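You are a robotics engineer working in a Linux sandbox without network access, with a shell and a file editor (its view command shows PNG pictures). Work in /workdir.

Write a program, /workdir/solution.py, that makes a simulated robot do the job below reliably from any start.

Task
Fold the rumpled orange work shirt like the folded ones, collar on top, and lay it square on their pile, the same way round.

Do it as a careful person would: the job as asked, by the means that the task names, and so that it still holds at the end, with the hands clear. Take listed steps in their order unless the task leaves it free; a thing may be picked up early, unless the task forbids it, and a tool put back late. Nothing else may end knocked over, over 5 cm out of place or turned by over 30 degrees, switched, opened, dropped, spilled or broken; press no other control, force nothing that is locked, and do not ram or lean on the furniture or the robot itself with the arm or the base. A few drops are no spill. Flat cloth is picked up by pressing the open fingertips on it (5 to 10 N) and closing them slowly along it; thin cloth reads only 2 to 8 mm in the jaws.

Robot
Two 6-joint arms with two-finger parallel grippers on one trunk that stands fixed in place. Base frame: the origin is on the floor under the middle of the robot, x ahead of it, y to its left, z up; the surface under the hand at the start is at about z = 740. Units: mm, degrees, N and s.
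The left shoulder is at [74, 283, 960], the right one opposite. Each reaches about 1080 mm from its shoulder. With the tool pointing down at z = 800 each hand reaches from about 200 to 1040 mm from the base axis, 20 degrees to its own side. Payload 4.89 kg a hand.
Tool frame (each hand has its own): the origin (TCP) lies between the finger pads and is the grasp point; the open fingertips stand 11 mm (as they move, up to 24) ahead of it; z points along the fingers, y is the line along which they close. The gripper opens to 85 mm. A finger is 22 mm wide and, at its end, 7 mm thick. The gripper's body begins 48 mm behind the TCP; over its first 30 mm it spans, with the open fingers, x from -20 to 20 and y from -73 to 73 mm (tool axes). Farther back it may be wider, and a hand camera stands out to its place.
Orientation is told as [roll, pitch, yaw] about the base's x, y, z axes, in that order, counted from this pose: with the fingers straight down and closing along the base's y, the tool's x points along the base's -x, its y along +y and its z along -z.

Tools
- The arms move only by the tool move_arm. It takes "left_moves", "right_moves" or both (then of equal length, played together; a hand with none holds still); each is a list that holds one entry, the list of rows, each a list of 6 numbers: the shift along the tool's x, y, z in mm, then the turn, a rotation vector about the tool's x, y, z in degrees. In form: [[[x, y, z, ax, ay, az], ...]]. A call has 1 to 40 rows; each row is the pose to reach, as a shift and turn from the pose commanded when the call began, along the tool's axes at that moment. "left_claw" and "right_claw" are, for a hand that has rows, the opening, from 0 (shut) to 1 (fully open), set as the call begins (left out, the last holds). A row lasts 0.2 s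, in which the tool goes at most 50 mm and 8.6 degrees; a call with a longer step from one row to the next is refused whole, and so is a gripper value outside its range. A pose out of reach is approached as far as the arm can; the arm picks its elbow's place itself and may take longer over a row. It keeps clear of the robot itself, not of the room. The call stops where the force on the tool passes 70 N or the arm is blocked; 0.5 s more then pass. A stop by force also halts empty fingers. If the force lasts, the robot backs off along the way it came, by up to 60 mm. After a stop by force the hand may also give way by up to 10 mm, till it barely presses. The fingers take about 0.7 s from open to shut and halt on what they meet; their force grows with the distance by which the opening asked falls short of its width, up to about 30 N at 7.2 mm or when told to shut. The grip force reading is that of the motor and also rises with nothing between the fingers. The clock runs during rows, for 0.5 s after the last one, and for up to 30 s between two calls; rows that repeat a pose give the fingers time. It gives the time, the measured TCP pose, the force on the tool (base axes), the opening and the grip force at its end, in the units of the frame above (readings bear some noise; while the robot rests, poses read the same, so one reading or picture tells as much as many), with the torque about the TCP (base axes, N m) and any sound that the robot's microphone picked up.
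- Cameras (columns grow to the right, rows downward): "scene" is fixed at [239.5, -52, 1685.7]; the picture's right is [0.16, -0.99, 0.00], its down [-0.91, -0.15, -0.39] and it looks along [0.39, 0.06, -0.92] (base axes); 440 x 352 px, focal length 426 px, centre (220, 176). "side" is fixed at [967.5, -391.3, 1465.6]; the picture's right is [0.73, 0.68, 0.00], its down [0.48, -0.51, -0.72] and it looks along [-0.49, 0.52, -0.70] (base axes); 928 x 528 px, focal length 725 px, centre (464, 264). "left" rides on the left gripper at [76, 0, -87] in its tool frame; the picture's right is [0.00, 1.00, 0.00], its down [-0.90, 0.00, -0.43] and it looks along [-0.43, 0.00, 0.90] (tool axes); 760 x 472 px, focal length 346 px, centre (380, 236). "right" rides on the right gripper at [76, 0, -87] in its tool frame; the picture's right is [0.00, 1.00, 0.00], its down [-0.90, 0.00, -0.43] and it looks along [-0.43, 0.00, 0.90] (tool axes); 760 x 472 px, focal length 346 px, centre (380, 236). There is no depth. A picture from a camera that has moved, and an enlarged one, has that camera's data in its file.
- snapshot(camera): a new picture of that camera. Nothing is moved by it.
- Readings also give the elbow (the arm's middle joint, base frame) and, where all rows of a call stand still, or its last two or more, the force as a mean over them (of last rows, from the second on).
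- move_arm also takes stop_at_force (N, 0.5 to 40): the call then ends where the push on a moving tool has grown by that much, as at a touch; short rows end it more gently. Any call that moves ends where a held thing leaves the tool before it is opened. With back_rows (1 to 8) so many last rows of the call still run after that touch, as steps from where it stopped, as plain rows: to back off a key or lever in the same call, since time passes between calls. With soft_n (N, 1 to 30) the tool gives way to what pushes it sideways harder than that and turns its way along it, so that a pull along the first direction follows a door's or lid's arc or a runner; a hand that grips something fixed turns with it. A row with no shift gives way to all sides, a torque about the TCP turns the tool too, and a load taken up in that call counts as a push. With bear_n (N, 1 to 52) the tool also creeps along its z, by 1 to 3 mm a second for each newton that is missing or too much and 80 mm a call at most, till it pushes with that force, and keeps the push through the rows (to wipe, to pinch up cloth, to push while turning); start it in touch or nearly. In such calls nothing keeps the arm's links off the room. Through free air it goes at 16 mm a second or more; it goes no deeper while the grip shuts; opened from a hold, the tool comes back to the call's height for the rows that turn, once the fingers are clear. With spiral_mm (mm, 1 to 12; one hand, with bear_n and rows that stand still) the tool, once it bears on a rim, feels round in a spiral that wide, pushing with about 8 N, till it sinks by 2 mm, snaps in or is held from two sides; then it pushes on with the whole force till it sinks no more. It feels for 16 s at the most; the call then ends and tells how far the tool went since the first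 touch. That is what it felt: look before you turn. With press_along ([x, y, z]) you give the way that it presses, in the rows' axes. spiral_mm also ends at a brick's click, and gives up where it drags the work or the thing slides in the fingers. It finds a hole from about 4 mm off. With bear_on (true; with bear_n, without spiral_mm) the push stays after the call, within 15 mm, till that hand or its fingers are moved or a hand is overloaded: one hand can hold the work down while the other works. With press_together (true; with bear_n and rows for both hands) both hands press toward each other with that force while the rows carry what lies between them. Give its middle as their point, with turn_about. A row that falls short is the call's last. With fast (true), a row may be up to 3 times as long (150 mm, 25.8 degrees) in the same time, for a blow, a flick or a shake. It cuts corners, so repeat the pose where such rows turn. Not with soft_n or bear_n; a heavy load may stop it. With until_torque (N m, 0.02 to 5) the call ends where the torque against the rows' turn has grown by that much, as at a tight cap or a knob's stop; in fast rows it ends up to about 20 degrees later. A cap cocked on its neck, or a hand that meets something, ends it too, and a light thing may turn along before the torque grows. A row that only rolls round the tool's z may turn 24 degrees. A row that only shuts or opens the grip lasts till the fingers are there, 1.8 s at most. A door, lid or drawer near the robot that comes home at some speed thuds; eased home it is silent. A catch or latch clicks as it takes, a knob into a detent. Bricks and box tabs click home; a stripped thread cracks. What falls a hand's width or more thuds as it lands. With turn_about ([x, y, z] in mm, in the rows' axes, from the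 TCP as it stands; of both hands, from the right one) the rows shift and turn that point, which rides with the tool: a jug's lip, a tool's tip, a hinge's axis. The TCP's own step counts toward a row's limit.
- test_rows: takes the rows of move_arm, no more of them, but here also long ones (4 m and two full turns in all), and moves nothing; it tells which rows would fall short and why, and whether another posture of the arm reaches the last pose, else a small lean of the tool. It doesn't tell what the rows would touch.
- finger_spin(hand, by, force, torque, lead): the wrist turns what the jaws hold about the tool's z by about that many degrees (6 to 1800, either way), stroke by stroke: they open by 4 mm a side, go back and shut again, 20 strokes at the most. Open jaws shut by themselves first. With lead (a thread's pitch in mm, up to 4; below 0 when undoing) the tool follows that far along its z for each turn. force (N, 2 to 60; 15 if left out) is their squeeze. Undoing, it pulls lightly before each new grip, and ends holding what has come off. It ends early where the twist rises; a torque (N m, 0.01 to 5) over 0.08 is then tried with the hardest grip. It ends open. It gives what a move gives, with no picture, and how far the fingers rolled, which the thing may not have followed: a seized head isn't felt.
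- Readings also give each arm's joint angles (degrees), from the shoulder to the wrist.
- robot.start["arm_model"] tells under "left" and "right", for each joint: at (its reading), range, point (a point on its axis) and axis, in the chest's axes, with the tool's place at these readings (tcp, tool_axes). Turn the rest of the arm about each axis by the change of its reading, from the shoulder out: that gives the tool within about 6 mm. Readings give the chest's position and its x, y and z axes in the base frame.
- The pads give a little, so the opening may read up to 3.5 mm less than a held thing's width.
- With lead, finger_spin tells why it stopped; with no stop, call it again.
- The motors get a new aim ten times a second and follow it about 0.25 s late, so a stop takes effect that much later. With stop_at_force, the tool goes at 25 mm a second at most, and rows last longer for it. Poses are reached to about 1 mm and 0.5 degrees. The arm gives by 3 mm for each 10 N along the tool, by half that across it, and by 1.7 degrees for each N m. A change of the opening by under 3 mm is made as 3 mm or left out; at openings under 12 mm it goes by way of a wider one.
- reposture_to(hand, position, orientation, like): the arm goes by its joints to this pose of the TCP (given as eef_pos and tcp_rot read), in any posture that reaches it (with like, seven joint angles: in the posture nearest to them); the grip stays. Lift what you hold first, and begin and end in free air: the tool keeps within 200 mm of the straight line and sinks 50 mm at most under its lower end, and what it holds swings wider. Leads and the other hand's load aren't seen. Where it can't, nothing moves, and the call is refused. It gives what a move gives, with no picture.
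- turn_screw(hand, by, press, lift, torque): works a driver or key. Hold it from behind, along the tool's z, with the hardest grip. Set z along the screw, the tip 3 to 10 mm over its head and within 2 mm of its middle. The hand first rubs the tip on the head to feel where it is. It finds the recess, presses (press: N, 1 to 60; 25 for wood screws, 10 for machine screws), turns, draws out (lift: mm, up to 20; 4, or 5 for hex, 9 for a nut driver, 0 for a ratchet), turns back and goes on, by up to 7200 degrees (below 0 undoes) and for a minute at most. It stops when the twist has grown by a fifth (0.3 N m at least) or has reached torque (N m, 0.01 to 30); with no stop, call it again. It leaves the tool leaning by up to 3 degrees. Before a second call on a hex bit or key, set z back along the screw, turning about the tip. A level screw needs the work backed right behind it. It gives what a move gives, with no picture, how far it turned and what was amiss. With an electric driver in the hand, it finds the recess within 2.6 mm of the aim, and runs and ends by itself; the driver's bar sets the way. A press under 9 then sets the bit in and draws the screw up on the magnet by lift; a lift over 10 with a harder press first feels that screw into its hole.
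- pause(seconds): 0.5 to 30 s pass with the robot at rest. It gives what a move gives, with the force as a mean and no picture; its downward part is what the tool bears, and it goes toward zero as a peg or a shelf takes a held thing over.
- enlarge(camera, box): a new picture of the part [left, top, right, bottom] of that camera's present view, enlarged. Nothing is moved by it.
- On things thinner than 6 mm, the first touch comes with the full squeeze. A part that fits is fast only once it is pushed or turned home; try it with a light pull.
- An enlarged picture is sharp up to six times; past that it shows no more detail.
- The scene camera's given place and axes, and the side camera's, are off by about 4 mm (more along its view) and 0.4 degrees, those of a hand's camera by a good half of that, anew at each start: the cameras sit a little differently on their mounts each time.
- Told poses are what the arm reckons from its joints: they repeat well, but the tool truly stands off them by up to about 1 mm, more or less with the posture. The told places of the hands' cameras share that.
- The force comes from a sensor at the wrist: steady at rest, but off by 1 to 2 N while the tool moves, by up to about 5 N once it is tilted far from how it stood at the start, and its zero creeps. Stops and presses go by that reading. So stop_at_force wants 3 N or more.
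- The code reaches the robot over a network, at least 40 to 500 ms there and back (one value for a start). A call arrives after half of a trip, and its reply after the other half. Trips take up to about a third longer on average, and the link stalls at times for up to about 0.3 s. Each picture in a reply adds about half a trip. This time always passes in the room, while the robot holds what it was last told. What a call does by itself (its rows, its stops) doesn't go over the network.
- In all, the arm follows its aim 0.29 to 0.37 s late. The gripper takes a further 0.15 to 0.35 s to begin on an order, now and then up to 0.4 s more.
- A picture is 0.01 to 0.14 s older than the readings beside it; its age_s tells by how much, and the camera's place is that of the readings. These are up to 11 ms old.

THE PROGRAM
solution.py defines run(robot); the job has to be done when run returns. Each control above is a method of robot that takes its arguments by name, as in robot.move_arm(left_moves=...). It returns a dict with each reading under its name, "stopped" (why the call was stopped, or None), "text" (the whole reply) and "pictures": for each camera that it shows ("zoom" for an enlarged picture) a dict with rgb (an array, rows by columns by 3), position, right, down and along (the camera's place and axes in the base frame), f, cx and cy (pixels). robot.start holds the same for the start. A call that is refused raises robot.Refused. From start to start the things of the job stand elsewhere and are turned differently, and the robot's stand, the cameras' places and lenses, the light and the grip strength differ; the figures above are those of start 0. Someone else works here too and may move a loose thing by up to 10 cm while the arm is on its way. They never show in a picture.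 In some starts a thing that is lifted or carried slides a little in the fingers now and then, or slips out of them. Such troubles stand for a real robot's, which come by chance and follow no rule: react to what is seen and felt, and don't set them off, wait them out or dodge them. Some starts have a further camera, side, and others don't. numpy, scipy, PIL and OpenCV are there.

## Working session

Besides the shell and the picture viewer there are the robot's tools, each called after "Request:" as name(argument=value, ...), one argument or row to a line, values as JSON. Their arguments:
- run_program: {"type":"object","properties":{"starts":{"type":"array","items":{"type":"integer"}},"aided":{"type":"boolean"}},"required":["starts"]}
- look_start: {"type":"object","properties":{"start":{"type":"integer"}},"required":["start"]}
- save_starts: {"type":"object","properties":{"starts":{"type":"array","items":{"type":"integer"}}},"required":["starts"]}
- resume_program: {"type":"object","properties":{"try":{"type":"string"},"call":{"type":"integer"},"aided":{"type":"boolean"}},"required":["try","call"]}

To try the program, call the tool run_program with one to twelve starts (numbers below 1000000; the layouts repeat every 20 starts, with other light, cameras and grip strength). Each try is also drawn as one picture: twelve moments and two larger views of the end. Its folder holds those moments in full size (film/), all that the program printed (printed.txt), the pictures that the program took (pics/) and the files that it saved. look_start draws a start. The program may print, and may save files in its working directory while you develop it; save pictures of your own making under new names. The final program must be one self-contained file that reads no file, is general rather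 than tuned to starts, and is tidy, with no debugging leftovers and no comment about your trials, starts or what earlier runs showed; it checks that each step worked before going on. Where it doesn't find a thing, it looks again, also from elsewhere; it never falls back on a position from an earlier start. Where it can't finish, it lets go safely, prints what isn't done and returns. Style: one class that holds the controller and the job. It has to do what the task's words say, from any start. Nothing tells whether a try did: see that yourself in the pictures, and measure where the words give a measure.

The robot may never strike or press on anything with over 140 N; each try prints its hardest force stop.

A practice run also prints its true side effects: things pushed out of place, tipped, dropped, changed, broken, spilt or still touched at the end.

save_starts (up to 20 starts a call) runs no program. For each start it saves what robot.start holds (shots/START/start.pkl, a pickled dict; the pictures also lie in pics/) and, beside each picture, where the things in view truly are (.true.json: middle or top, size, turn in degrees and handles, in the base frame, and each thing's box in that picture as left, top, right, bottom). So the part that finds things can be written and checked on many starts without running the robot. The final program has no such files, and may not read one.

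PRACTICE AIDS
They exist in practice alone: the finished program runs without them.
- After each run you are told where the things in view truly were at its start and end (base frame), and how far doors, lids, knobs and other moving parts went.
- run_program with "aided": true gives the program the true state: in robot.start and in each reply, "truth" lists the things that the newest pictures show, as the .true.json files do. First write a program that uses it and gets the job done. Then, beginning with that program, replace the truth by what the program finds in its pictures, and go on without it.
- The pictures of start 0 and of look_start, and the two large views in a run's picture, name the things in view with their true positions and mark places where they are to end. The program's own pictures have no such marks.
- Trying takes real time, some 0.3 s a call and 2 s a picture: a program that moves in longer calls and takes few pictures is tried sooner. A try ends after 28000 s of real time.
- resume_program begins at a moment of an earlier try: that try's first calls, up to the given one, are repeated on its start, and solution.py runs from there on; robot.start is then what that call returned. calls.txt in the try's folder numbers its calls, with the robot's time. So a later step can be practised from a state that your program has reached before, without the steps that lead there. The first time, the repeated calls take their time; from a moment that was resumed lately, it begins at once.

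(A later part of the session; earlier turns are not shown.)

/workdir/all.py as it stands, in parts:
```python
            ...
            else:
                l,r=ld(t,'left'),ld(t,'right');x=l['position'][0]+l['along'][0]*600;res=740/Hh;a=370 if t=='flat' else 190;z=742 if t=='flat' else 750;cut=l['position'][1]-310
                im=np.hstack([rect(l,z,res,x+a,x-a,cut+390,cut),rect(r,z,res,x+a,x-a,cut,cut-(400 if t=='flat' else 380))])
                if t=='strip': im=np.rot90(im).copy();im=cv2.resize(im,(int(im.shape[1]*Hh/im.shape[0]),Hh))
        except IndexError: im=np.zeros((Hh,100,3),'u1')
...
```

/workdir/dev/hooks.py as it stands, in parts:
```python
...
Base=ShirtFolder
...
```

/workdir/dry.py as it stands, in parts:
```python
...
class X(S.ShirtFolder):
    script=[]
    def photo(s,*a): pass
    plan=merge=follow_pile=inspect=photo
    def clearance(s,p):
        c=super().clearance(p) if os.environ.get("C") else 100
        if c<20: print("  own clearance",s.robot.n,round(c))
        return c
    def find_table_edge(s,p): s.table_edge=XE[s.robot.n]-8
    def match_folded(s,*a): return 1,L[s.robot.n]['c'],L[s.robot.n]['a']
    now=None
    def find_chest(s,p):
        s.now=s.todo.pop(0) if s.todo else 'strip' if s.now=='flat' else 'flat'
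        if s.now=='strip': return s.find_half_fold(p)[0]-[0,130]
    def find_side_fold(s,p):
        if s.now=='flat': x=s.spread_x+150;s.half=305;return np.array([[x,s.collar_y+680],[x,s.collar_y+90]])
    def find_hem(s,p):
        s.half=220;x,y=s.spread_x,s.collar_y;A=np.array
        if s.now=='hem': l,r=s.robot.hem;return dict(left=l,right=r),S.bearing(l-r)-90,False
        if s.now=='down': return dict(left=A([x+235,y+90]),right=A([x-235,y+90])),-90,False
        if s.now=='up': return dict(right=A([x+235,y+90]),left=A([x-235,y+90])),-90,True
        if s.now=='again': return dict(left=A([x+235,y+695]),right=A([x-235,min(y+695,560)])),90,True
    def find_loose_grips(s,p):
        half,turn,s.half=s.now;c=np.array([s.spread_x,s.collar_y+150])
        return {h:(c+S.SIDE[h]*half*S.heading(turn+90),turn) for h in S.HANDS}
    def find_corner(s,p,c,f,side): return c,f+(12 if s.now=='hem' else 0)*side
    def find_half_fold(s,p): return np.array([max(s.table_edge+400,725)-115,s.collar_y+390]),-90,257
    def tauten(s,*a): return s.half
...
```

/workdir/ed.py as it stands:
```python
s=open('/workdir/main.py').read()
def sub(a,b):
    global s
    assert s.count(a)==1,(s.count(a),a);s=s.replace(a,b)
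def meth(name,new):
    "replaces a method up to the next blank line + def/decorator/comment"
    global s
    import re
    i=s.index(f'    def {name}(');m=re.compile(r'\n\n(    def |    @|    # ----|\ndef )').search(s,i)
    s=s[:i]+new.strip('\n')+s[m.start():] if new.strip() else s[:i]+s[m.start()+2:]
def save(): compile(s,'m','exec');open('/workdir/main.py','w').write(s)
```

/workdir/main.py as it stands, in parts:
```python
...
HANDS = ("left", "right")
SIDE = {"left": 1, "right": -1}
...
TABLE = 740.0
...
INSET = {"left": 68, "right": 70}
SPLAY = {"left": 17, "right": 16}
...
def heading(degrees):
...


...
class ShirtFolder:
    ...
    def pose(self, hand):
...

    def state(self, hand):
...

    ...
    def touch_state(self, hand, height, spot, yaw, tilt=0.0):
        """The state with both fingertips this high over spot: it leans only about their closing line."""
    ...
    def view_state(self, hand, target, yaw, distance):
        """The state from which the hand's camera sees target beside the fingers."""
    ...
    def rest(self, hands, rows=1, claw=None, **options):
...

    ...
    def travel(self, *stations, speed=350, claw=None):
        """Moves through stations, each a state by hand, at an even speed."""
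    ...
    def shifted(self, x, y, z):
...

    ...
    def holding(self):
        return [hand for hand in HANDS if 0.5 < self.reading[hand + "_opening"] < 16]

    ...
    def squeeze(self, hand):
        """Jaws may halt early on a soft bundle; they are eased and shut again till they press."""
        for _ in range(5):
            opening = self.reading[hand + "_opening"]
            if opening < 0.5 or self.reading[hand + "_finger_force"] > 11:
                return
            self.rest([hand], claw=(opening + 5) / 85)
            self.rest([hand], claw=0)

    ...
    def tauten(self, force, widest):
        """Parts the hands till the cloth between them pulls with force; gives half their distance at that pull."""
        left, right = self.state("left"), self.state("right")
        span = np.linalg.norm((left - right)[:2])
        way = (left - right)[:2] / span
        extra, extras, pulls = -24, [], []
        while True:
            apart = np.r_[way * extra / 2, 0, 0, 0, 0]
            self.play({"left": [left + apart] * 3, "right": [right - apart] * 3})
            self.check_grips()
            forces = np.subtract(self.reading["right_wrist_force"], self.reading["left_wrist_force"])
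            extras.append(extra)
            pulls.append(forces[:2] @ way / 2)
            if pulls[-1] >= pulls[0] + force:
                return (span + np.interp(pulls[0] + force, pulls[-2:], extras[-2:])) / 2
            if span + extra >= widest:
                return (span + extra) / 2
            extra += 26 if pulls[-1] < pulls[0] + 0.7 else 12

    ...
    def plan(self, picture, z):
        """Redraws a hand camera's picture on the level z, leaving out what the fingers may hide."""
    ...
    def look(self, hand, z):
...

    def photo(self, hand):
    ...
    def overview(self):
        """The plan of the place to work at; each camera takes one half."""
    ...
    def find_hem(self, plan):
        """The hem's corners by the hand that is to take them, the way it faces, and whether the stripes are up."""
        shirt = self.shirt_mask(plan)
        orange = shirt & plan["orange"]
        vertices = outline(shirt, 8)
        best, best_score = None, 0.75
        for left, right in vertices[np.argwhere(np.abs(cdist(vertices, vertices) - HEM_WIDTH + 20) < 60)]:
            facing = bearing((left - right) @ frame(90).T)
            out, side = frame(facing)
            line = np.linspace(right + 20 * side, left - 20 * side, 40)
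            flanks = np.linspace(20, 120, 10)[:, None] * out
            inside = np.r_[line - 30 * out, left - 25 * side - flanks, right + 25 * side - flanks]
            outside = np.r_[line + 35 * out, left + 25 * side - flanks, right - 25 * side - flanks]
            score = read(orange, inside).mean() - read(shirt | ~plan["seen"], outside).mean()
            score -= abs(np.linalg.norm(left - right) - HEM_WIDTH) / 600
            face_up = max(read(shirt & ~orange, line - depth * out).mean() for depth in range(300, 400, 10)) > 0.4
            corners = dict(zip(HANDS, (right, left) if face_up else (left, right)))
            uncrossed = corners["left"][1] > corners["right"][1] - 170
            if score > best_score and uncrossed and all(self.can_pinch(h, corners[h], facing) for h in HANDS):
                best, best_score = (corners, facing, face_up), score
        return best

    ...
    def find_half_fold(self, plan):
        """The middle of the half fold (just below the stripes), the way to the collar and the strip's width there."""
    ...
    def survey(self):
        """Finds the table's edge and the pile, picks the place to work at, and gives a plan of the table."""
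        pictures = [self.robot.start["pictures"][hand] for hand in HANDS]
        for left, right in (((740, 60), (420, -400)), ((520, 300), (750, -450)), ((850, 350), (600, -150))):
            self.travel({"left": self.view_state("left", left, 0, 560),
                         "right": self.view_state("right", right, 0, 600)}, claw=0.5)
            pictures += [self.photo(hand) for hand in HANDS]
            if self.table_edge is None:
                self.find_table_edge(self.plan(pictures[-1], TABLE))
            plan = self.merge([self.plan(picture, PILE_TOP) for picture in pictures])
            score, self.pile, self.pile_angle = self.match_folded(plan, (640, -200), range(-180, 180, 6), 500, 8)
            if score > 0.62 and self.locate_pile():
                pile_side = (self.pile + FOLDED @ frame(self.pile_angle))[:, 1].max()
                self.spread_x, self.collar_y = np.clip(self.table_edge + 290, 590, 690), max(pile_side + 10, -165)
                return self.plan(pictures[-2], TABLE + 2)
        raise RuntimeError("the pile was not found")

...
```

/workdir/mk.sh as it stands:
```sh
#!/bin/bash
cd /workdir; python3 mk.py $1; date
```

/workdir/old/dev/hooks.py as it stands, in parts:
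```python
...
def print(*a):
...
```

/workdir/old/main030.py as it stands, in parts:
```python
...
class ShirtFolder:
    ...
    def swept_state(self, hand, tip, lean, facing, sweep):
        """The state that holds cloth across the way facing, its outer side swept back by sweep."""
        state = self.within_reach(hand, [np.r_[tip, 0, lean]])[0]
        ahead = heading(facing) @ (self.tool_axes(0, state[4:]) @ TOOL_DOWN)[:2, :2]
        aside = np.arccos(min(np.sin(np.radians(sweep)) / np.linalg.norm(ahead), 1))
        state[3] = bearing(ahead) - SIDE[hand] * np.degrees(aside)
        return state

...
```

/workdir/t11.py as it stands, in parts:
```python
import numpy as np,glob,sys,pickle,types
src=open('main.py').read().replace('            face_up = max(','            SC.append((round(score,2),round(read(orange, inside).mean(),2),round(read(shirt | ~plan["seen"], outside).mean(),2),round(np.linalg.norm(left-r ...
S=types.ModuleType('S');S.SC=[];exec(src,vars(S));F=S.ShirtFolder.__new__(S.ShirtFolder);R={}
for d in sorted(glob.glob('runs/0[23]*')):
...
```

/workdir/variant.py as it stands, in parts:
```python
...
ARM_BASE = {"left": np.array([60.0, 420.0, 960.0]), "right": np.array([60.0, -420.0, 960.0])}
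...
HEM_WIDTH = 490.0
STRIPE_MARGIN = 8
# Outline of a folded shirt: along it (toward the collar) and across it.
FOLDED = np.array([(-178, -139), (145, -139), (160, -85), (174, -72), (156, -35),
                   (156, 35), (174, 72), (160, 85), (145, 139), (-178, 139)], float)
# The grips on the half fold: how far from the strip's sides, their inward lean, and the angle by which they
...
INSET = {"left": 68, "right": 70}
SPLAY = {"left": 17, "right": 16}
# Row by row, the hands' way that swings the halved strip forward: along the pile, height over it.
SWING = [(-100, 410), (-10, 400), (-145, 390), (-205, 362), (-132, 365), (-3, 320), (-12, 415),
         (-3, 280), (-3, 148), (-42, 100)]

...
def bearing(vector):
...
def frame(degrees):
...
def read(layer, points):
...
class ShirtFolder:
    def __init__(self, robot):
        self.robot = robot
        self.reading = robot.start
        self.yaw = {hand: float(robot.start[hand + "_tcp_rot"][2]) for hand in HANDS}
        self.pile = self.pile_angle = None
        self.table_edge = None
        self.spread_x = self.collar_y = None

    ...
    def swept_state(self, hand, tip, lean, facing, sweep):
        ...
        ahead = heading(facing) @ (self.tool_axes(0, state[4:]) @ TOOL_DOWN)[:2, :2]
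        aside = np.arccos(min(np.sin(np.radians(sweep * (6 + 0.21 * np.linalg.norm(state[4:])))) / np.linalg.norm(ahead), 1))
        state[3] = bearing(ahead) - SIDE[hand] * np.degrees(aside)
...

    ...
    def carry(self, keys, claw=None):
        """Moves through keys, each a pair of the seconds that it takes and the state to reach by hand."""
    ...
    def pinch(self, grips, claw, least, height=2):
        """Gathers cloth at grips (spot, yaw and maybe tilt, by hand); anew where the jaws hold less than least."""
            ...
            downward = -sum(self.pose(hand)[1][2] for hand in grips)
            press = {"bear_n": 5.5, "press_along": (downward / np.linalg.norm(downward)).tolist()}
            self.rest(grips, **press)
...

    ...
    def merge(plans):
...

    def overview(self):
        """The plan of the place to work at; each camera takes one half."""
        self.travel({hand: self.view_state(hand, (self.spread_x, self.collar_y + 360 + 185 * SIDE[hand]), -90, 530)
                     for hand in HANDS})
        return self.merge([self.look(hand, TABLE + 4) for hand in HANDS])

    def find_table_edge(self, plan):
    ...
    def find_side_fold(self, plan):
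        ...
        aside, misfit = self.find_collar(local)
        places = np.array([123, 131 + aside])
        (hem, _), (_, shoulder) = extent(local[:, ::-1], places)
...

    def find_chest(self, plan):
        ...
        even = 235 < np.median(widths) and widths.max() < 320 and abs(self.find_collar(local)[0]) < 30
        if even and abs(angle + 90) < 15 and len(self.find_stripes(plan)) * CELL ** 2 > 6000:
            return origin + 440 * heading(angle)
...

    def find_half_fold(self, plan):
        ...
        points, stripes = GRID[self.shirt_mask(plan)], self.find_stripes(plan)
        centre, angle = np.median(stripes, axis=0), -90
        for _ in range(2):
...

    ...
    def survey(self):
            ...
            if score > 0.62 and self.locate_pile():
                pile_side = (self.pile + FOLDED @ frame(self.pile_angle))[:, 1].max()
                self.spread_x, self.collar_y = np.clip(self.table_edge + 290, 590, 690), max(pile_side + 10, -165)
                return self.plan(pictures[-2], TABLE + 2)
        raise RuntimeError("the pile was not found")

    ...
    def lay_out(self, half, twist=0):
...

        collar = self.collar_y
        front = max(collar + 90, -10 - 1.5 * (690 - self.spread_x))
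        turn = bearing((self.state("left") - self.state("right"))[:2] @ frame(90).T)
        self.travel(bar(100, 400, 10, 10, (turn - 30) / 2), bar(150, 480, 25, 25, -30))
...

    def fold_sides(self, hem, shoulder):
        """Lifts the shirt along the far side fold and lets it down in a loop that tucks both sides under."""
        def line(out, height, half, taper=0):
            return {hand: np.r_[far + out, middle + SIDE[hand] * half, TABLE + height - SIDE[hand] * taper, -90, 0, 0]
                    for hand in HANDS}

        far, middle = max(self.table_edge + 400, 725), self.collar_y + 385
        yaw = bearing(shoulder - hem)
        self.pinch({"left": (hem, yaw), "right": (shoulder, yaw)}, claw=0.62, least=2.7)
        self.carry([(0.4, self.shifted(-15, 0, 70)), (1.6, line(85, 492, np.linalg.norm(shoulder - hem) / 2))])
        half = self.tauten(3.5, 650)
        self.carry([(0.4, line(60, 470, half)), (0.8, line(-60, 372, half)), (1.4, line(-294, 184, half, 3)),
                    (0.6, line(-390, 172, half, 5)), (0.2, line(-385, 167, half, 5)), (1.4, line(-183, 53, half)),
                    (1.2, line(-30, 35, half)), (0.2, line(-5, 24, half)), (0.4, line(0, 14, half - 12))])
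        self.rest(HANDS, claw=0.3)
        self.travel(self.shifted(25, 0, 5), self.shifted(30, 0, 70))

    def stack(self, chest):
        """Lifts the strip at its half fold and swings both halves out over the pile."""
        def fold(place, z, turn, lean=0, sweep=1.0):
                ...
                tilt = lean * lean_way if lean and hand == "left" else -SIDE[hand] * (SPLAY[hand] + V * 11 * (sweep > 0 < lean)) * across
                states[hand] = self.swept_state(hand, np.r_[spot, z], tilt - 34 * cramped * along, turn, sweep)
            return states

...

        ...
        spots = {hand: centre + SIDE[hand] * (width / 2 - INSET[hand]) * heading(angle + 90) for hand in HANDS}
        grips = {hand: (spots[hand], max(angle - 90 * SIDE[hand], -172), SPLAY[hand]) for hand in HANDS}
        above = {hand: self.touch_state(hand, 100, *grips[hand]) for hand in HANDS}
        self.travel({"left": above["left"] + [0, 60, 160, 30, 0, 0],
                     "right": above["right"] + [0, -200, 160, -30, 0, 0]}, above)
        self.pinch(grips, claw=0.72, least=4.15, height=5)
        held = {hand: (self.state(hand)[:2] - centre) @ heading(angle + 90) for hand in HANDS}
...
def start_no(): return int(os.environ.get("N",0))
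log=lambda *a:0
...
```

View /workdir/m.png

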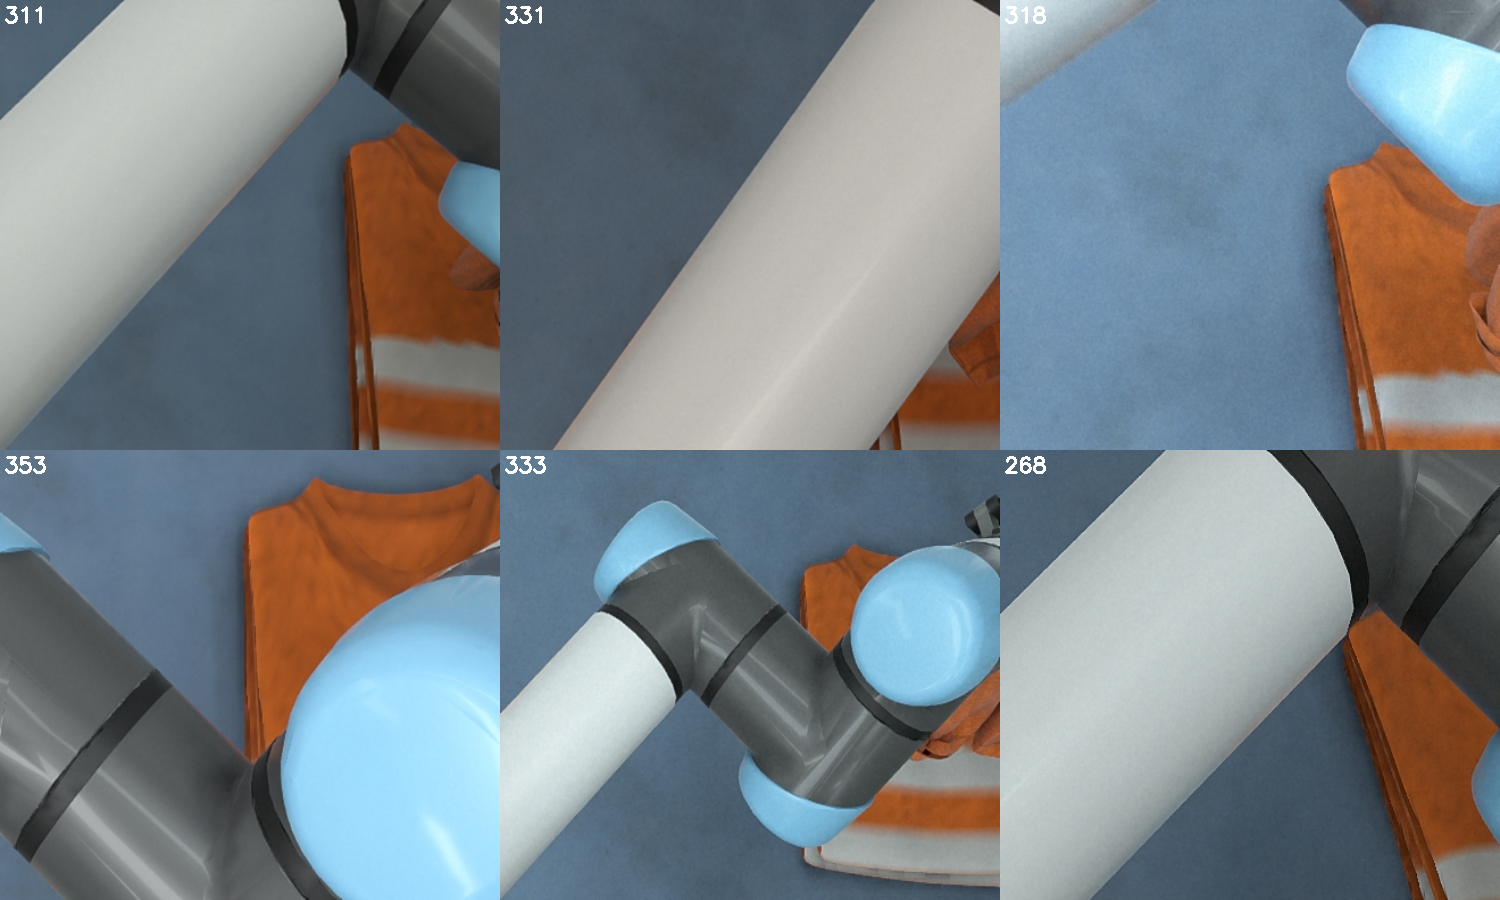

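```bash
cd /workdir && for r in $(ls runs | cut -c1-3 | sort -u); do f=$(ls -d runs/${r}_* | head -1); echo $r $(grep -ho 'bear_n.\{0,14\}\|def pinch.*' $f/solution.py | sort -u | tr '\n' ' '); done | cut -c1-170 | uniq -f1; sed -n '/def pinch/,/def /p' dev/lib.py | head -40; ls runs/031_start311/film runs/031_start311/pics | head -40 | tr '\n' ' '
```

```text
002 bear_n=7); c.log('be bear_n=7); c.log('sh
003
005 bear_n=7,press_along
006 bear_n=n,press_along def pinch(c,tg,op=0.4,n=7,rows=2,z=2):
012 bear_n=press, press_ def pinch(self, grips, claw=0.4, press=7, thick=2):
016 bear_n=press, press_ def pinch(self, grips, claw=0.4, press=7, thick=2, least=2.7):
018 bear_n": 5.5, "press def pinch(s,*a,**k): super().pinch(*a,**k);s.note('pinch') def pinch(self, grips, claw, least, height=2):
030 bear_n": 5.5, "press def pinch(s,*a,**k): super().pinch(*a,**k);s.note('pinch') def pinch(self, grips, claw, least, height=2, force=11):
031 bear_n": 5.5, "press def pinch(s,*a,**k): super().pinch(*a,**k);s.note('pinch') def pinch(self, grips, claw, least, height=2):
def pinch(c,tg,op=0.4,n=7,rows=2,z=2):
    c.path({h:[tip([p[0],p[1],TZ+z+45],R),tip([p[0],p[1],TZ+z+14],R)] for h,(p,R) in tg.items()},speed=240,claw=op)
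    c.path({h:[tip([p[0],p[1],TZ+z-0.5],R)] for h,(p,R) in tg.items()},speed=30)
    R=next(iter(tg.values()))[1]; pa=(R.T@[0,0,-1]).tolist()
    c.still(list(tg),1,bear_n=n,press_along=pa)
    c.still(list(tg),rows,claw=0,bear_n=n,press_along=pa); c.log('shut')
def shirt(c): return [t for t in c.tr if t['name'].startswith('orange')][0]
runs/031_start311/film: 00_0s.png 01_12s.png 02_23s.png 03_34s.png 04_45s.png 05_59s.png 06_76s.png 07_93s.png 08_108s.png 09_125s.png 10_144s.png 11_161s.png  runs/031_start311/pics: 000_left.json 000_left.png 000_right.json 000_right.png 000_scene.json 000_scene.png 000_side.json 000_side.png 002_left.json 002_left.png 003_right.json 003_right.png 006_right.json 006_right.png 008_left.json 008_left.png 009_right.json 009_right.png 034_left.json 034_left.png 035_right.json 035_right.png 058_left.json 058_left.png 059_right.json 
```

```bash
cd /workdir && cp main.py old/main031.py && python3 - <<'E'
from ed import *
sub('line + 35 * out','line + 50 * out')
sub('''                return self.plan(pictures[-2], TABLE + 2)
''','''                plan = self.plan(pictures[-2], TABLE + 2)
                return plan if plan["orange"].any() and self.find_hem(plan) else self.overview()
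''')
save()
E
python3 t11.py | head -4
cat > dev/g8.py <<'E'

#HOOKS
ST=[311,331,315,319,303,310,325,353,268,252,338,328]
class X(Hooks):
    def put_down(s): raise RuntimeError('stop')
    def inspect(s): pass
    def stack(s,chest):
        s.tag='chest'
        s.travel({"left": s.shifted(0, 80, 0)["left"], "right": s.view_state("right", chest, -90, 520)})
        c0, angle, width = s.find_half_fold(s.look("right", TABLE + 10))
        for k in range(4):
            V=(ST.index(start_no())+k)%4;centre=c0-75*k*heading(angle)
            grips = {h: (centre + SIDE[h] * (width / 2 - INSET[h]) * heading(angle + 90), max(angle - 90 * SIDE[h], -172+(8 if k else 0)), SPLAY[h]) for h in HANDS}
            st=lambda z:{h: s.touch_state(h, z, *grips[h]) for h in HANDS}
            if k==0: a=st(100);s.travel({"left": a["left"] + [0, 60, 160, 30, 0, 0],"right": a["right"] + [0, -200, 160, -30, 0, 0]}, a)
            s.travel(st(55),st(19),speed=250,claw=.72);f0=[s.reading[h+'_wrist_force'][2] for h in HANDS]
            s.travel(st(4.5),speed=30);f1=[s.reading[h+'_wrist_force'][2] for h in HANDS]
            d = -sum(s.pose(h)[1][2] for h in HANDS);press={"bear_n":[5.5,9.5,7,14][V],"press_along":(d/np.linalg.norm(d)).tolist()}
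            Base.rest(s,HANDS,**press);z=[s.state(h) for h in HANDS];f2=[s.reading[h+'_wrist_force'][2] for h in HANDS]
            for cl in ([.58,.44,.3,0] if V==2 else [0]): Base.rest(s,HANDS,claw=cl,**press)
            r=s.reading
            for i,h in enumerate(HANDS): log('P',start_no(),k,V,h,f0[i],f1[i],f2[i],round(z[i][2]-740,1),round(s.state(h)[2]-740,1),r[h+'_wrist_force'][2],r[h+'_opening'],r[h+'_finger_force'],*(z[i]-st(4.5)[h])[3:].round(1))
            if k==0: [s.photo(h) for h in HANDS]
            Base.rest(s,HANDS,claw=.72,**press);s.travel(st(55))
ShirtFolder=X
E
./mk.sh g8
```

```text
62
((0.78, 1.0, 0.12, 426.0), 244, True)
((0.78, 1.0, 0.2, 478.0), 324, True)
((0.8, 1.0, 0.18, 481.0), 204, True)
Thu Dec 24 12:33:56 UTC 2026
```

Request:
run_program(
  starts=[311,331,315,319,303,310,325,353,268,252,338,328],
)

```text
start 311: the program ran to its end; ended at 157 s after 73 calls; force stops 0; side effects: none; picture: runs/032_start311/film.png
truly, at the start (base frame, mm): orange work shirt middle [621.0, 242.0, 759.0], its own corners (two of the hem, then the upper outer ends) [[916.0, 482.0, 742.0], [845.0, -3.0, 742.0], [553.0, 95.0, 741.0], [438.0, 424.0, 741.0]], the middle of its top edge [471.0, 102.0, 747.0], 52% lying open; folded work shirt middle [673.0, -249.0, 769.0], turned -84.0 degrees; folded work shirt middle [676.0, -240.0, 749.0], turned -87.0 degrees
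truly, at the end (base frame, mm): orange work shirt middle [628.0, 279.0, 748.0], its own corners (two of the hem, then the upper outer ends) [[656.0, 567.0, 742.0], [563.0, 576.0, 742.0], [698.0, 115.0, 741.0], [544.0, 112.0, 745.0]], the middle of its top edge [632.0, -5.0, 742.0], 44% lying open
The shirt lies folded on the pile.

start 331: the program ran to its end; ended at 125 s after 72 calls; force stops 0; side effects: none; picture: runs/032_start331/film.png
truly, at the start (base frame, mm): orange work shirt middle [621.0, 242.0, 759.0], its own corners (two of the hem, then the upper outer ends) [[916.0, 482.0, 742.0], [845.0, -3.0, 742.0], [553.0, 95.0, 741.0], [438.0, 424.0, 741.0]], the middle of its top edge [471.0, 102.0, 747.0], 52% lying open; folded work shirt middle [673.0, -249.0, 769.0], turned -84.0 degrees; folded work shirt middle [676.0, -240.0, 749.0], turned -87.0 degrees
truly, at the end (base frame, mm): orange work shirt middle [622.0, 288.0, 748.0], its own corners (two of the hem, then the upper outer ends) [[655.0, 545.0, 742.0], [550.0, 552.0, 741.0], [689.0, 127.0, 741.0], [539.0, 109.0, 745.0]], the middle of its top edge [618.0, 3.0, 742.0], 44% lying open
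The shirt lies folded on the pile.

start 315: the program ran to its end; ended at 150 s after 73 calls; force stops 0; side effects: none; picture: runs/032_start315/film.png
truly, at the start (base frame, mm): orange work shirt middle [562.0, -14.0, 759.0], its own corners (two of the hem, then the upper outer ends) [[880.0, 195.0, 742.0], [760.0, -281.0, 742.0], [479.0, -154.0, 741.0], [398.0, 186.0, 741.0]], the middle of its top edge [398.0, -138.0, 747.0], 52% lying open; folded work shirt middle [622.0, -498.0, 769.0], turned -85.0 degrees; folded work shirt middle [626.0, -490.0, 749.0], turned -88.0 degrees
truly, at the end (base frame, mm): orange work shirt middle [616.0, 206.0, 748.0], its own corners (two of the hem, then the upper outer ends) [[642.0, 499.0, 742.0], [537.0, 493.0, 741.0], [687.0, 61.0, 741.0], [536.0, 23.0, 746.0]], the middle of its top edge [622.0, -81.0, 742.0], 45% lying open
The shirt lies folded on the pile.

start 319: the program ran to its end; ended at 122 s after 70 calls; force stops 0; side effects: none; picture: runs/032_start319/film.png
truly, at the start (base frame, mm): orange work shirt middle [671.0, -4.0, 759.0], its own corners (two of the hem, then the upper outer ends) [[960.0, 243.0, 742.0], [901.0, -244.0, 742.0], [606.0, -152.0, 741.0], [483.0, 175.0, 741.0]], the middle of its top edge [524.0, -146.0, 747.0], 52% lying open
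truly, at the end (base frame, mm): orange work shirt middle [729.0, 219.0, 747.0], its own corners (two of the hem, then the upper outer ends) [[753.0, 453.0, 742.0], [660.0, 498.0, 741.0], [801.0, 69.0, 741.0], [646.0, 40.0, 745.0]], the middle of its top edge [732.0, -70.0, 742.0], 45% lying open
The shirt lies folded on the pile.

start 303: the program ran to its end; ended at 157 s after 79 calls; force stops 0; side effects: none; picture: runs/032_start303/film.png
truly, at the start (base frame, mm): orange work shirt middle [665.0, 62.0, 759.0], its own corners (two of the hem, then the upper outer ends) [[965.0, 296.0, 742.0], [884.0, -188.0, 742.0], [593.0, -83.0, 741.0], [486.0, 249.0, 741.0]], the middle of its top edge [512.0, -74.0, 747.0], 52% lying open; folded work shirt middle [774.0, -449.0, 769.0], turned -98.0 degrees; folded work shirt middle [778.0, -448.0, 749.0], turned -101.0 degrees
truly, at the end (base frame, mm): orange work shirt middle [731.0, 204.0, 748.0], its own corners (two of the hem, then the upper outer ends) [[776.0, 492.0, 741.0], [698.0, 516.0, 750.0], [801.0, 43.0, 741.0], [642.0, 33.0, 745.0]], the middle of its top edge [734.0, -81.0, 742.0], 44% lying open
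The shirt lies folded on the pile.

start 310: the program ran to its end; ended at 152 s after 68 calls; force stops 0; side effects: none; picture: runs/032_start310/film.png
truly, at the start (base frame, mm): orange work shirt middle [636.0, -46.0, 759.0], its own corners (two of the hem, then the upper outer ends) [[938.0, 186.0, 742.0], [853.0, -297.0, 742.0], [564.0, -190.0, 741.0], [458.0, 142.0, 741.0]], the middle of its top edge [482.0, -180.0, 747.0], 52% lying open; folded work shirt middle [751.0, -522.0, 769.0], turned -85.0 degrees; folded work shirt middle [754.0, -513.0, 749.0], turned -88.0 degrees
truly, at the end (base frame, mm): orange work shirt middle [676.0, 212.0, 747.0], its own corners (two of the hem, then the upper outer ends) [[718.0, 470.0, 742.0], [592.0, 512.0, 741.0], [747.0, 58.0, 741.0], [594.0, 43.0, 747.0]], the middle of its top edge [663.0, -75.0, 742.0], 46% lying open
Laying the shirt down to look again: stopped in row 1 (left hand): the held thing left the tool; the commanded pose is now the measured one
Not done: the shirt is not folded on the pile: stop

start 325: the program ran to its end; ended at 136 s after 71 calls; force stops 0; side effects: none; picture: runs/032_start325/film.png
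truly, at the start (base frame, mm): orange work shirt middle [525.0, 53.0, 759.0], its own corners (two of the hem, then the upper outer ends) [[815.0, 299.0, 742.0], [754.0, -188.0, 742.0], [459.0, -95.0, 741.0], [338.0, 232.0, 741.0]], the middle of its top edge [377.0, -90.0, 747.0], 52% lying open; folded work shirt middle [491.0, -420.0, 769.0], turned -97.0 degrees; folded work shirt middle [496.0, -421.0, 749.0], turned -99.0 degrees
truly, at the end (base frame, mm): orange work shirt middle [614.0, 204.0, 747.0], its own corners (two of the hem, then the upper outer ends) [[662.0, 479.0, 745.0], [553.0, 522.0, 742.0], [682.0, 47.0, 741.0], [532.0, 29.0, 745.0]], the middle of its top edge [625.0, -84.0, 742.0], 46% lying open
The shirt lies folded on the pile.

start 353: the program ran to its end; ended at 144 s after 73 calls; force stops 0; side effects: none; picture: runs/032_start353/film.png
truly, at the start (base frame, mm): orange work shirt middle [597.0, 82.0, 759.0], its own corners (two of the hem, then the upper outer ends) [[906.0, 304.0, 742.0], [805.0, -176.0, 742.0], [519.0, -60.0, 741.0], [425.0, 276.0, 741.0]], the middle of its top edge [438.0, -47.0, 746.0], 52% lying open; folded work shirt middle [650.0, -423.0, 769.0], turned -92.0 degrees; folded work shirt middle [655.0, -422.0, 749.0], turned -94.0 degrees
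truly, at the end (base frame, mm): orange work shirt middle [671.0, 206.0, 748.0], its own corners (two of the hem, then the upper outer ends) [[693.0, 506.0, 742.0], [607.0, 513.0, 743.0], [744.0, 55.0, 741.0], [587.0, 26.0, 745.0]], the middle of its top edge [670.0, -82.0, 742.0], 45% lying open
The shirt lies folded on the pile.

start 268: the program ran to its end; ended at 133 s after 71 calls; force stops 0; side effects: none; picture: runs/032_start268/film.png
truly, at the start (base frame, mm): orange work shirt middle [592.0, 70.0, 759.0], its own corners (two of the hem, then the upper outer ends) [[910.0, 278.0, 742.0], [790.0, -198.0, 742.0], [509.0, -69.0, 741.0], [429.0, 270.0, 741.0]], the middle of its top edge [428.0, -53.0, 746.0], 52% lying open; folded work shirt middle [656.0, -427.0, 769.0], turned -75.0 degrees; folded work shirt middle [657.0, -420.0, 749.0], turned -78.0 degrees
truly, at the end (base frame, mm): orange work shirt middle [627.0, 204.0, 748.0], its own corners (two of the hem, then the upper outer ends) [[671.0, 456.0, 742.0], [552.0, 485.0, 741.0], [699.0, 49.0, 741.0], [545.0, 24.0, 751.0]], the middle of its top edge [625.0, -87.0, 742.0], 45% lying open
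The shirt lies folded on the pile.

start 252: the program ran to its end; ended at 159 s after 74 calls; force stops 0; side effects: none; picture: runs/032_start252/film.png
truly, at the start (base frame, mm): orange work shirt middle [613.0, 48.0, 759.0], its own corners (two of the hem, then the upper outer ends) [[825.0, 363.0, 742.0], [899.0, -122.0, 742.0], [590.0, -113.0, 741.0], [385.0, 169.0, 741.0]], the middle of its top edge [510.0, -129.0, 747.0], 52% lying open; folded work shirt middle [629.0, -480.0, 769.0], turned -74.0 degrees; folded work shirt middle [629.0, -474.0, 749.0], turned -77.0 degrees
truly, at the end (base frame, mm): orange work shirt middle [635.0, 208.0, 748.0], its own corners (two of the hem, then the upper outer ends) [[674.0, 485.0, 742.0], [575.0, 511.0, 742.0], [713.0, 54.0, 741.0], [554.0, 34.0, 745.0]], the middle of its top edge [647.0, -77.0, 742.0], 44% lying open
The shirt lies folded on the pile.

start 338: the program ran to its end; ended at 144 s after 80 calls; force stops 0; side effects: none; picture: runs/032_start338/film.png
truly, at the start (base frame, mm): orange work shirt middle [466.0, 215.0, 759.0], its own corners (two of the hem, then the upper outer ends) [[762.0, 454.0, 742.0], [689.0, -31.0, 742.0], [397.0, 69.0, 741.0], [284.0, 399.0, 741.0]], the middle of its top edge [315.0, 77.0, 747.0], 52% lying open; folded work shirt middle [565.0, -294.0, 769.0], turned -80.0 degrees; folded work shirt middle [567.0, -281.0, 749.0], turned -83.0 degrees
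truly, at the end (base frame, mm): orange work shirt middle [613.0, 246.0, 747.0], its own corners (two of the hem, then the upper outer ends) [[640.0, 512.0, 742.0], [538.0, 538.0, 742.0], [684.0, 92.0, 741.0], [528.0, 70.0, 745.0]], the middle of its top edge [617.0, -37.0, 742.0], 45% lying open
The shirt lies folded on the pile.

start 328: the program ran to its end; ended at 128 s after 75 calls; force stops 0; side effects: none; picture: runs/032_start328/film.png
truly, at the start (base frame, mm): orange work shirt middle [592.0, 70.0, 759.0], its own corners (two of the hem, then the upper outer ends) [[910.0, 278.0, 742.0], [790.0, -198.0, 742.0], [509.0, -69.0, 741.0], [429.0, 270.0, 741.0]], the middle of its top edge [428.0, -53.0, 746.0], 52% lying open; folded work shirt middle [656.0, -427.0, 769.0], turned -75.0 degrees; folded work shirt middle [657.0, -420.0, 749.0], turned -78.0 degrees
truly, at the end (base frame, mm): orange work shirt middle [626.0, 206.0, 747.0], its own corners (two of the hem, then the upper outer ends) [[664.0, 476.0, 742.0], [559.0, 465.0, 742.0], [709.0, 46.0, 741.0], [543.0, 37.0, 746.0]], the middle of its top edge [624.0, -80.0, 742.0], 44% lying open
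The shirt lies folded on the pile.
```

```bash
cd /workdir; cat runs/032_*/log.txt | grep '^P' > p.txt; python3 - <<'E'
import numpy as np
R=[l.split() for l in open('/workdir/p.txt')]
for h in('left','right'):
  for V in '0123':
    r=sorted([x for x in R if x[3]==V and x[4]==h],key=lambda x:x[2]);a=np.array([x[5:] for x in r],float)
    print(h,V,'f0,f1,f2,z,z,f',a[:,:6].mean(0).round(1),'sd f0',a[:,0].std().round(1),'t',(a[:,6]+1.3*np.log(a[:,7]/20)).mean().round(1),*[f'{x[6]}/{x[7]:.0f}' for x in a])
for x in R:
  if x[1] in('311','331') and x[2]=='0':print(*x)
E
```

```text
left 0 f0,f1,f2,z,z,f [ 0.1  0.3  0.3 14.4 15.4  3.9] sd f0 0.5 t 4.3 4.8/27 4.3/34 4.0/9 7.0/23 6.4/24 7.7/13 7.1/12 7.6/10 0.0/23 0.0/29 0.0/18
left 1 f0,f1,f2,z,z,f [ 0.1  0.4  0.5 14.8 15.8  6.8] sd f0 0.7 t 4.6 6.5/26 6.0/25 0.0/17 6.8/23 7.2/26 6.5/25 6.2/23 6.8/16 6.8/26 0.0/32 0.0/32 0.0/24
left 2 f0,f1,f2,z,z,f [ 0.2  0.3  0.3 18.7 17.6  4.9] sd f0 0.7 t 4.4 6.8/25 6.3/15 5.9/20 7.2/24 8.0/9 6.0/24 5.6/20 7.2/11 0.0/26 0.0/24 0.0/23 0.0/36
left 3 f0,f1,f2,z,z,f [ 0.3  0.3  1.3 16.5 17.8  9.6] sd f0 0.4 t 4.5 6.2/13 6.8/19 6.4/28 6.5/32 5.9/33 6.2/25 7.9/12 6.4/24 0.0/25 0.0/20 0.0/28 0.0/29
right 0 f0,f1,f2,z,z,f [-0.6 -0.2 -0.2 16.6 17.5  3.5] sd f0 1.5 t 4.9 6.4/21 4.3/34 6.5/28 6.2/23 7.3/23 6.4/28 7.1/28 7.3/12 0.0/24 0.0/31 0.0/25
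right 1 f0,f1,f2,z,z,f [-0.2  0.2  1.3 16.8 17.5  6.4] sd f0 1.0 t 4.9 6.8/18 7.2/22 0.0/25 8.4/19 7.5/24 6.8/24 5.9/20 7.3/21 6.4/18 0.0/28 0.0/33 0.0/24
right 2 f0,f1,f2,z,z,f [-0.3  0.4  0.6 19.6 18.5  4.7] sd f0 1.2 t 4.7 5.9/29 5.0/41 7.0/19 6.5/19 7.2/21 8.8/22 6.4/20 7.5/10 0.0/30 0.0/23 0.0/23 0.0/36
right 3 f0,f1,f2,z,z,f [-0.4 -0.2  1.8 19.3 21.   9. ] sd f0 1.4 t 4.9 7.0/20 7.7/14 6.8/27 7.8/28 7.3/25 7.0/20 5.8/29 6.8/23 0.0/25 0.0/22 0.0/26 0.0/26
P 311 0 0 left -0.7 0.0 -0.5 8.2 8.7 0.6 4.0 8.9 0.3 0.2 0.1
P 311 0 0 right 0.9 0.9 1.2 5.5 7.7 5.3 6.5 28.5 0.4 -0.0 0.2
P 331 0 1 left 0.6 0.9 0.7 18.7 16.5 0.6 0.0 16.6 0.3 0.3 0.3
P 331 0 1 right -0.3 0.3 0.1 13.1 8.3 0.2 0.0 25.2 0.2 0.2 0.2
```

```bash
cd /workdir && python3 - <<'E'
R=[l.split() for l in open('/workdir/p.txt')]
for a,b in zip(R[::2],R[1::2]):
    if a[2] in '01' or a[1] in ('311','331','268'): print(a[1],'k'+a[2],'V'+a[3],'|',*a[6:13],'|',*b[6:13])
E
grep -v '^P' runs/032_start331/log.txt | tail -3
```

```text
252 k0 V1 | 0.6 0.5 4.6 6.6 9.5 6.5 26.5 | -0.4 0.6 3.7 7.3 9.5 6.8 17.5
252 k1 V2 | 0.3 0.7 5.4 7.0 7.3 7.2 24.2 | -0.1 0.1 4.6 7.2 6.0 6.5 18.7
268 k0 V0 | 1.5 1.9 6.2 7.4 5.6 4.8 26.8 | 1.1 1.1 5.9 7.1 5.1 6.4 20.9
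268 k1 V1 | 1.5 1.6 5.9 7.9 10.4 6.8 22.6 | 0.8 1.6 3.7 7.3 8.6 8.4 19.2
268 k2 V2 | 1.5 1.5 6.4 7.8 8.0 5.6 20.3 | 1.4 1.9 9.9 11.8 7.8 6.4 20.1
268 k3 V3 | 1.1 1.4 44.7 38.4 1.1 0.0 19.7 | 0.8 0.4 44.0 42.2 0.7 0.0 22.1
303 k0 V0 | 0.3 0.5 5.7 8.0 5.9 4.3 33.6 | -0.6 -0.2 4.4 6.7 5.9 4.3 33.5
303 k1 V1 | 0.5 0.9 4.1 7.8 9.6 7.2 26.2 | -1.9 0.6 4.9 9.4 8.6 7.5 24.3
310 k0 V1 | 0.8 0.2 4.7 6.7 8.8 6.0 25.3 | 0.4 0.3 3.7 6.7 10.0 7.2 21.9
310 k1 V2 | 0.2 0.0 5.2 6.5 6.6 8.0 8.6 | 0.3 -0.1 4.9 7.9 7.3 7.2 20.7
311 k0 V0 | 0.0 -0.5 8.2 8.7 0.6 4.0 8.9 | 0.9 1.2 5.5 7.7 5.3 6.5 28.5
311 k1 V1 | -0.6 0.3 4.3 7.0 9.7 6.5 25.2 | 0.8 1.7 6.4 10.2 9.1 6.8 23.6
311 k2 V2 | -0.5 -0.2 43.8 35.9 -0.2 0.0 26.4 | 1.0 1.0 41.1 33.5 0.9 0.0 30.0
311 k3 V3 | 0.4 0.3 32.3 32.3 0.0 0.0 29.1 | 0.8 0.6 57.5 54.6 1.2 0.0 26.5
315 k0 V2 | 0.5 0.5 5.3 8.3 7.0 6.8 24.7 | -0.2 -0.4 4.4 6.7 6.5 5.9 28.7
315 k1 V3 | 0.6 2.0 3.5 7.2 13.6 6.5 32.1 | -0.2 2.8 2.2 6.6 14.0 7.8 27.7
319 k0 V3 | 0.0 2.7 2.8 7.3 13.4 6.2 13.4 | 0.5 3.1 2.3 6.8 14.2 7.0 19.6
319 k1 V0 | 0.2 0.1 5.8 7.7 5.7 7.0 22.8 | 0.0 -0.4 7.3 8.7 5.5 6.2 23.3
325 k0 V2 | 0.4 0.2 5.9 8.0 7.7 6.3 14.9 | 1.7 1.2 5.3 7.2 6.2 5.0 41.1
325 k1 V3 | 0.4 1.5 3.7 6.3 13.6 5.9 33.1 | 2.8 3.3 4.1 7.3 14.6 7.3 25.1
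328 k0 V3 | -0.4 0.3 3.0 7.0 14.0 6.8 19.4 | 0.4 2.8 2.6 7.3 13.1 7.7 14.0
328 k1 V0 | -0.5 -0.4 5.8 7.2 6.9 6.4 23.9 | 0.6 0.5 5.7 7.3 5.9 7.3 22.7
331 k0 V1 | 0.9 0.7 18.7 16.5 0.6 0.0 16.6 | 0.3 0.1 13.1 8.3 0.2 0.0 25.2
331 k1 V2 | 0.8 0.4 5.6 7.5 7.2 6.0 23.6 | -0.3 -0.1 7.0 10.3 7.9 8.8 22.2
331 k2 V3 | 0.5 0.4 43.3 40.3 0.7 0.0 24.9 | -1.0 -1.2 41.8 38.7 -1.6 0.0 24.8
331 k3 V0 | -0.2 0.0 28.8 29.0 0.7 0.0 17.8 | -2.0 -2.4 57.1 55.9 -2.2 0.0 24.9
338 k0 V2 | 0.5 0.4 5.7 8.7 7.2 5.9 20.3 | -0.8 0.2 4.3 8.2 7.4 7.0 19.4
338 k1 V3 | 0.4 3.0 3.7 8.1 14.2 6.2 24.7 | -0.6 1.7 3.2 7.5 14.7 7.0 19.7
353 k0 V3 | 0.0 2.3 3.5 7.7 14.0 6.4 27.6 | 0.2 3.2 2.4 6.5 14.2 6.8 27.4
353 k1 V0 | 0.4 -0.1 5.3 7.5 5.4 7.7 13.2 | 0.3 0.5 5.8 6.5 5.7 6.4 27.8
[pinch] t=52.7 | [744,592,745] o=4.4 g=31 | [793,24,743] o=3.6 g=30
   half 308
   w 260
```

```bash
cd /workdir && python3 - <<'E'
from ed import *
sub('''read(shirt | ~plan["seen"], outside).mean()
            score -= abs(''','''read(shirt, outside).mean()
            score -= read(~plan["seen"], line + 15 * out).mean() + abs(''')
meth('fold_sides','''
    def fold_sides(self, hem, shoulder):
        """Lifts the shirt along the far side fold and lets it down in a loop that tucks both sides under."""
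        def line(out, height, half):
            return {hand: np.r_[self.shirt_place + np.array([-SIDE[hand] * half, 130 + out]) @ frame(STRIP_ANGLE),
                                TABLE + height, STRIP_ANGLE, 0, 0] for hand in HANDS}

        yaw = bearing(shoulder - hem)
        self.pinch({"left": (hem, yaw), "right": (shoulder, yaw)}, claw=0.62, least=2.7)
        self.shirt_place = np.array([max(self.table_edge + 290, 655), max(self.pile_side + 385, 135)])
        self.carry([(0.4, self.shifted(-15, 0, 70)), (1.6, line(85, 490, np.linalg.norm(shoulder - hem) / 2))])
        half = self.tauten(3.5, 650)
        self.carry([(0.4, line(65, 467, half)), (0.8, line(-55, 367, half)), (1.4, line(-291, 183, half)),
                    (0.6, line(-387, 171, half)), (0.2, line(-382, 166, half)), (1.4, line(-181, 52, half)),
                    (1.2, line(-30, 35, half)), (0.2, line(-5, 24, half)), (0.4, line(0, 14, half - 12))])
        self.rest(HANDS, claw=0.3)
        self.travel(self.shifted(25, 5, 5), self.shifted(30, 6, 70))
''')
meth('overview','''
    def overview(self):
        """The plan of the place where the shirt was laid; each camera takes one half."""
        self.travel({hand: self.view_state(hand, self.shirt_place + [0, 185 * SIDE[hand]], -90, 530) for hand in HANDS})
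        return self.merge([self.look(hand, TABLE + 4) for hand in HANDS])
''')
sub('self.spread_x = self.collar_y = None','self.spread_x = self.collar_y = self.shirt_place = None')
sub('self.pile = self.pile_angle = None','self.pile = self.pile_angle = self.pile_side = None')
sub('''                pile_side = (self.pile + FOLDED @ frame(self.pile_angle))[:, 1].max()
                self.spread_x, self.collar_y = np.clip(self.table_edge + 290, 590, 690), max(pile_side + 10, -165)
''','''                self.pile_side = (self.pile + FOLDED @ frame(self.pile_angle))[:, 1].max()
                self.spread_x, self.collar_y = np.clip(self.table_edge + 290, 590, 690), max(self.pile_side + 10, -165)
                self.shirt_place = np.array([self.spread_x, self.pile_side + 330])
''')
sub('''        collar = self.collar_y
''','''        collar = self.collar_y
        self.shirt_place = np.array([self.spread_x, collar + 355])
''')
sub('STRIPE_MARGIN = 8\n','STRIPE_MARGIN = 8\n# The way to the collar once the sides are folded; a little askew, for the left wrist\'s sake.\nSTRIP_ANGLE = -78\n')
sub('even and abs(angle + 90) < 15','even and abs(angle - STRIP_ANGLE) < 15')
sub('np.median(stripes, axis=0), -90','np.median(stripes, axis=0), STRIP_ANGLE')
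sub('chest, -90, 520','chest, STRIP_ANGLE, 520')
sub('[123, 131 + aside]','[126, 129 + aside]')
sub('least, height=2):','least, height=2, force=5.5):');sub('"bear_n": 5.5','"bear_n": force')
sub('least=4.15, height=5','least=4.15, height=4, force=9.5')
sub('''        grips = {hand: (spots[hand], max(angle - 90 * SIDE[hand], -172), SPLAY[hand]) for hand in HANDS}
''','''        lowest_yaw = bearing(spots["left"] - ARM_BASE["left"][:2]) - 156
        grips = {hand: (spots[hand], max(angle - (90 + TOE_IN) * SIDE[hand], lowest_yaw), SPLAY[hand])
                 for hand in HANDS}
''')
sub('SPLAY = {"left": 17, "right": 16}\n','SPLAY = {"left": 17, "right": 16}\nSWEEP = {"left": 17, "right": 12}\nTOE_IN = 7\n')
sub('''np.radians(sweep * (6 + 0.21 * np.linalg.norm(state[4:]))))''','''np.radians(sweep))''')
sub('along, turn, sweep)','along, turn,\n                                                sweep * SWEEP[hand])')
save()
E
python3 t11.py | head -4
python3 - <<'E'
s=open('/workdir/dry.py').read()
import re
s=re.sub(r'def find_half_fold.*','def find_half_fold(s,p): return s.shirt_place+[12,8],S.STRIP_ANGLE+1,255',s)
s=s.replace("    plan=merge=follow_pile=inspect=photo\n","    merge=follow_pile=inspect=photo\n    def plan(s,*a): return dict(orange=np.ones(1))\n").replace("        if s.now=='hem': l,r","        if s.now is None: return True\n        if s.now=='hem': l,r")
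open('/workdir/dry.py','w').write(s)
E
sed -i "s/if t=='strip': im=np.rot90(im).copy();/if t=='strip': im=np.rot90(im).copy();/;s/a=370 if t=='flat' else 190/a=370 if t=='flat' else 250/" all.py
./mk.sh g6; C=1 python3 dry.py "range(20)"
```

```text
62
((0.96, 0.97, 0.0, 485.0), 318, True)
((0.97, 0.98, 0.0, 484.0), 338, True)
((0.98, 0.98, 0.0, 487.0), 207, True)
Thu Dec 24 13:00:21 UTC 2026
stack:651 {'clear': ((40, 'w2', 'tool'), 19, 9)}
stack:662 {'clear': ((40, 'w2', 'elbow'), 9, 3)}
stack:665 {'clear': ((23, 'w2', 'upper'), 7, 2), 'D': (-811, 7, 5)}
```

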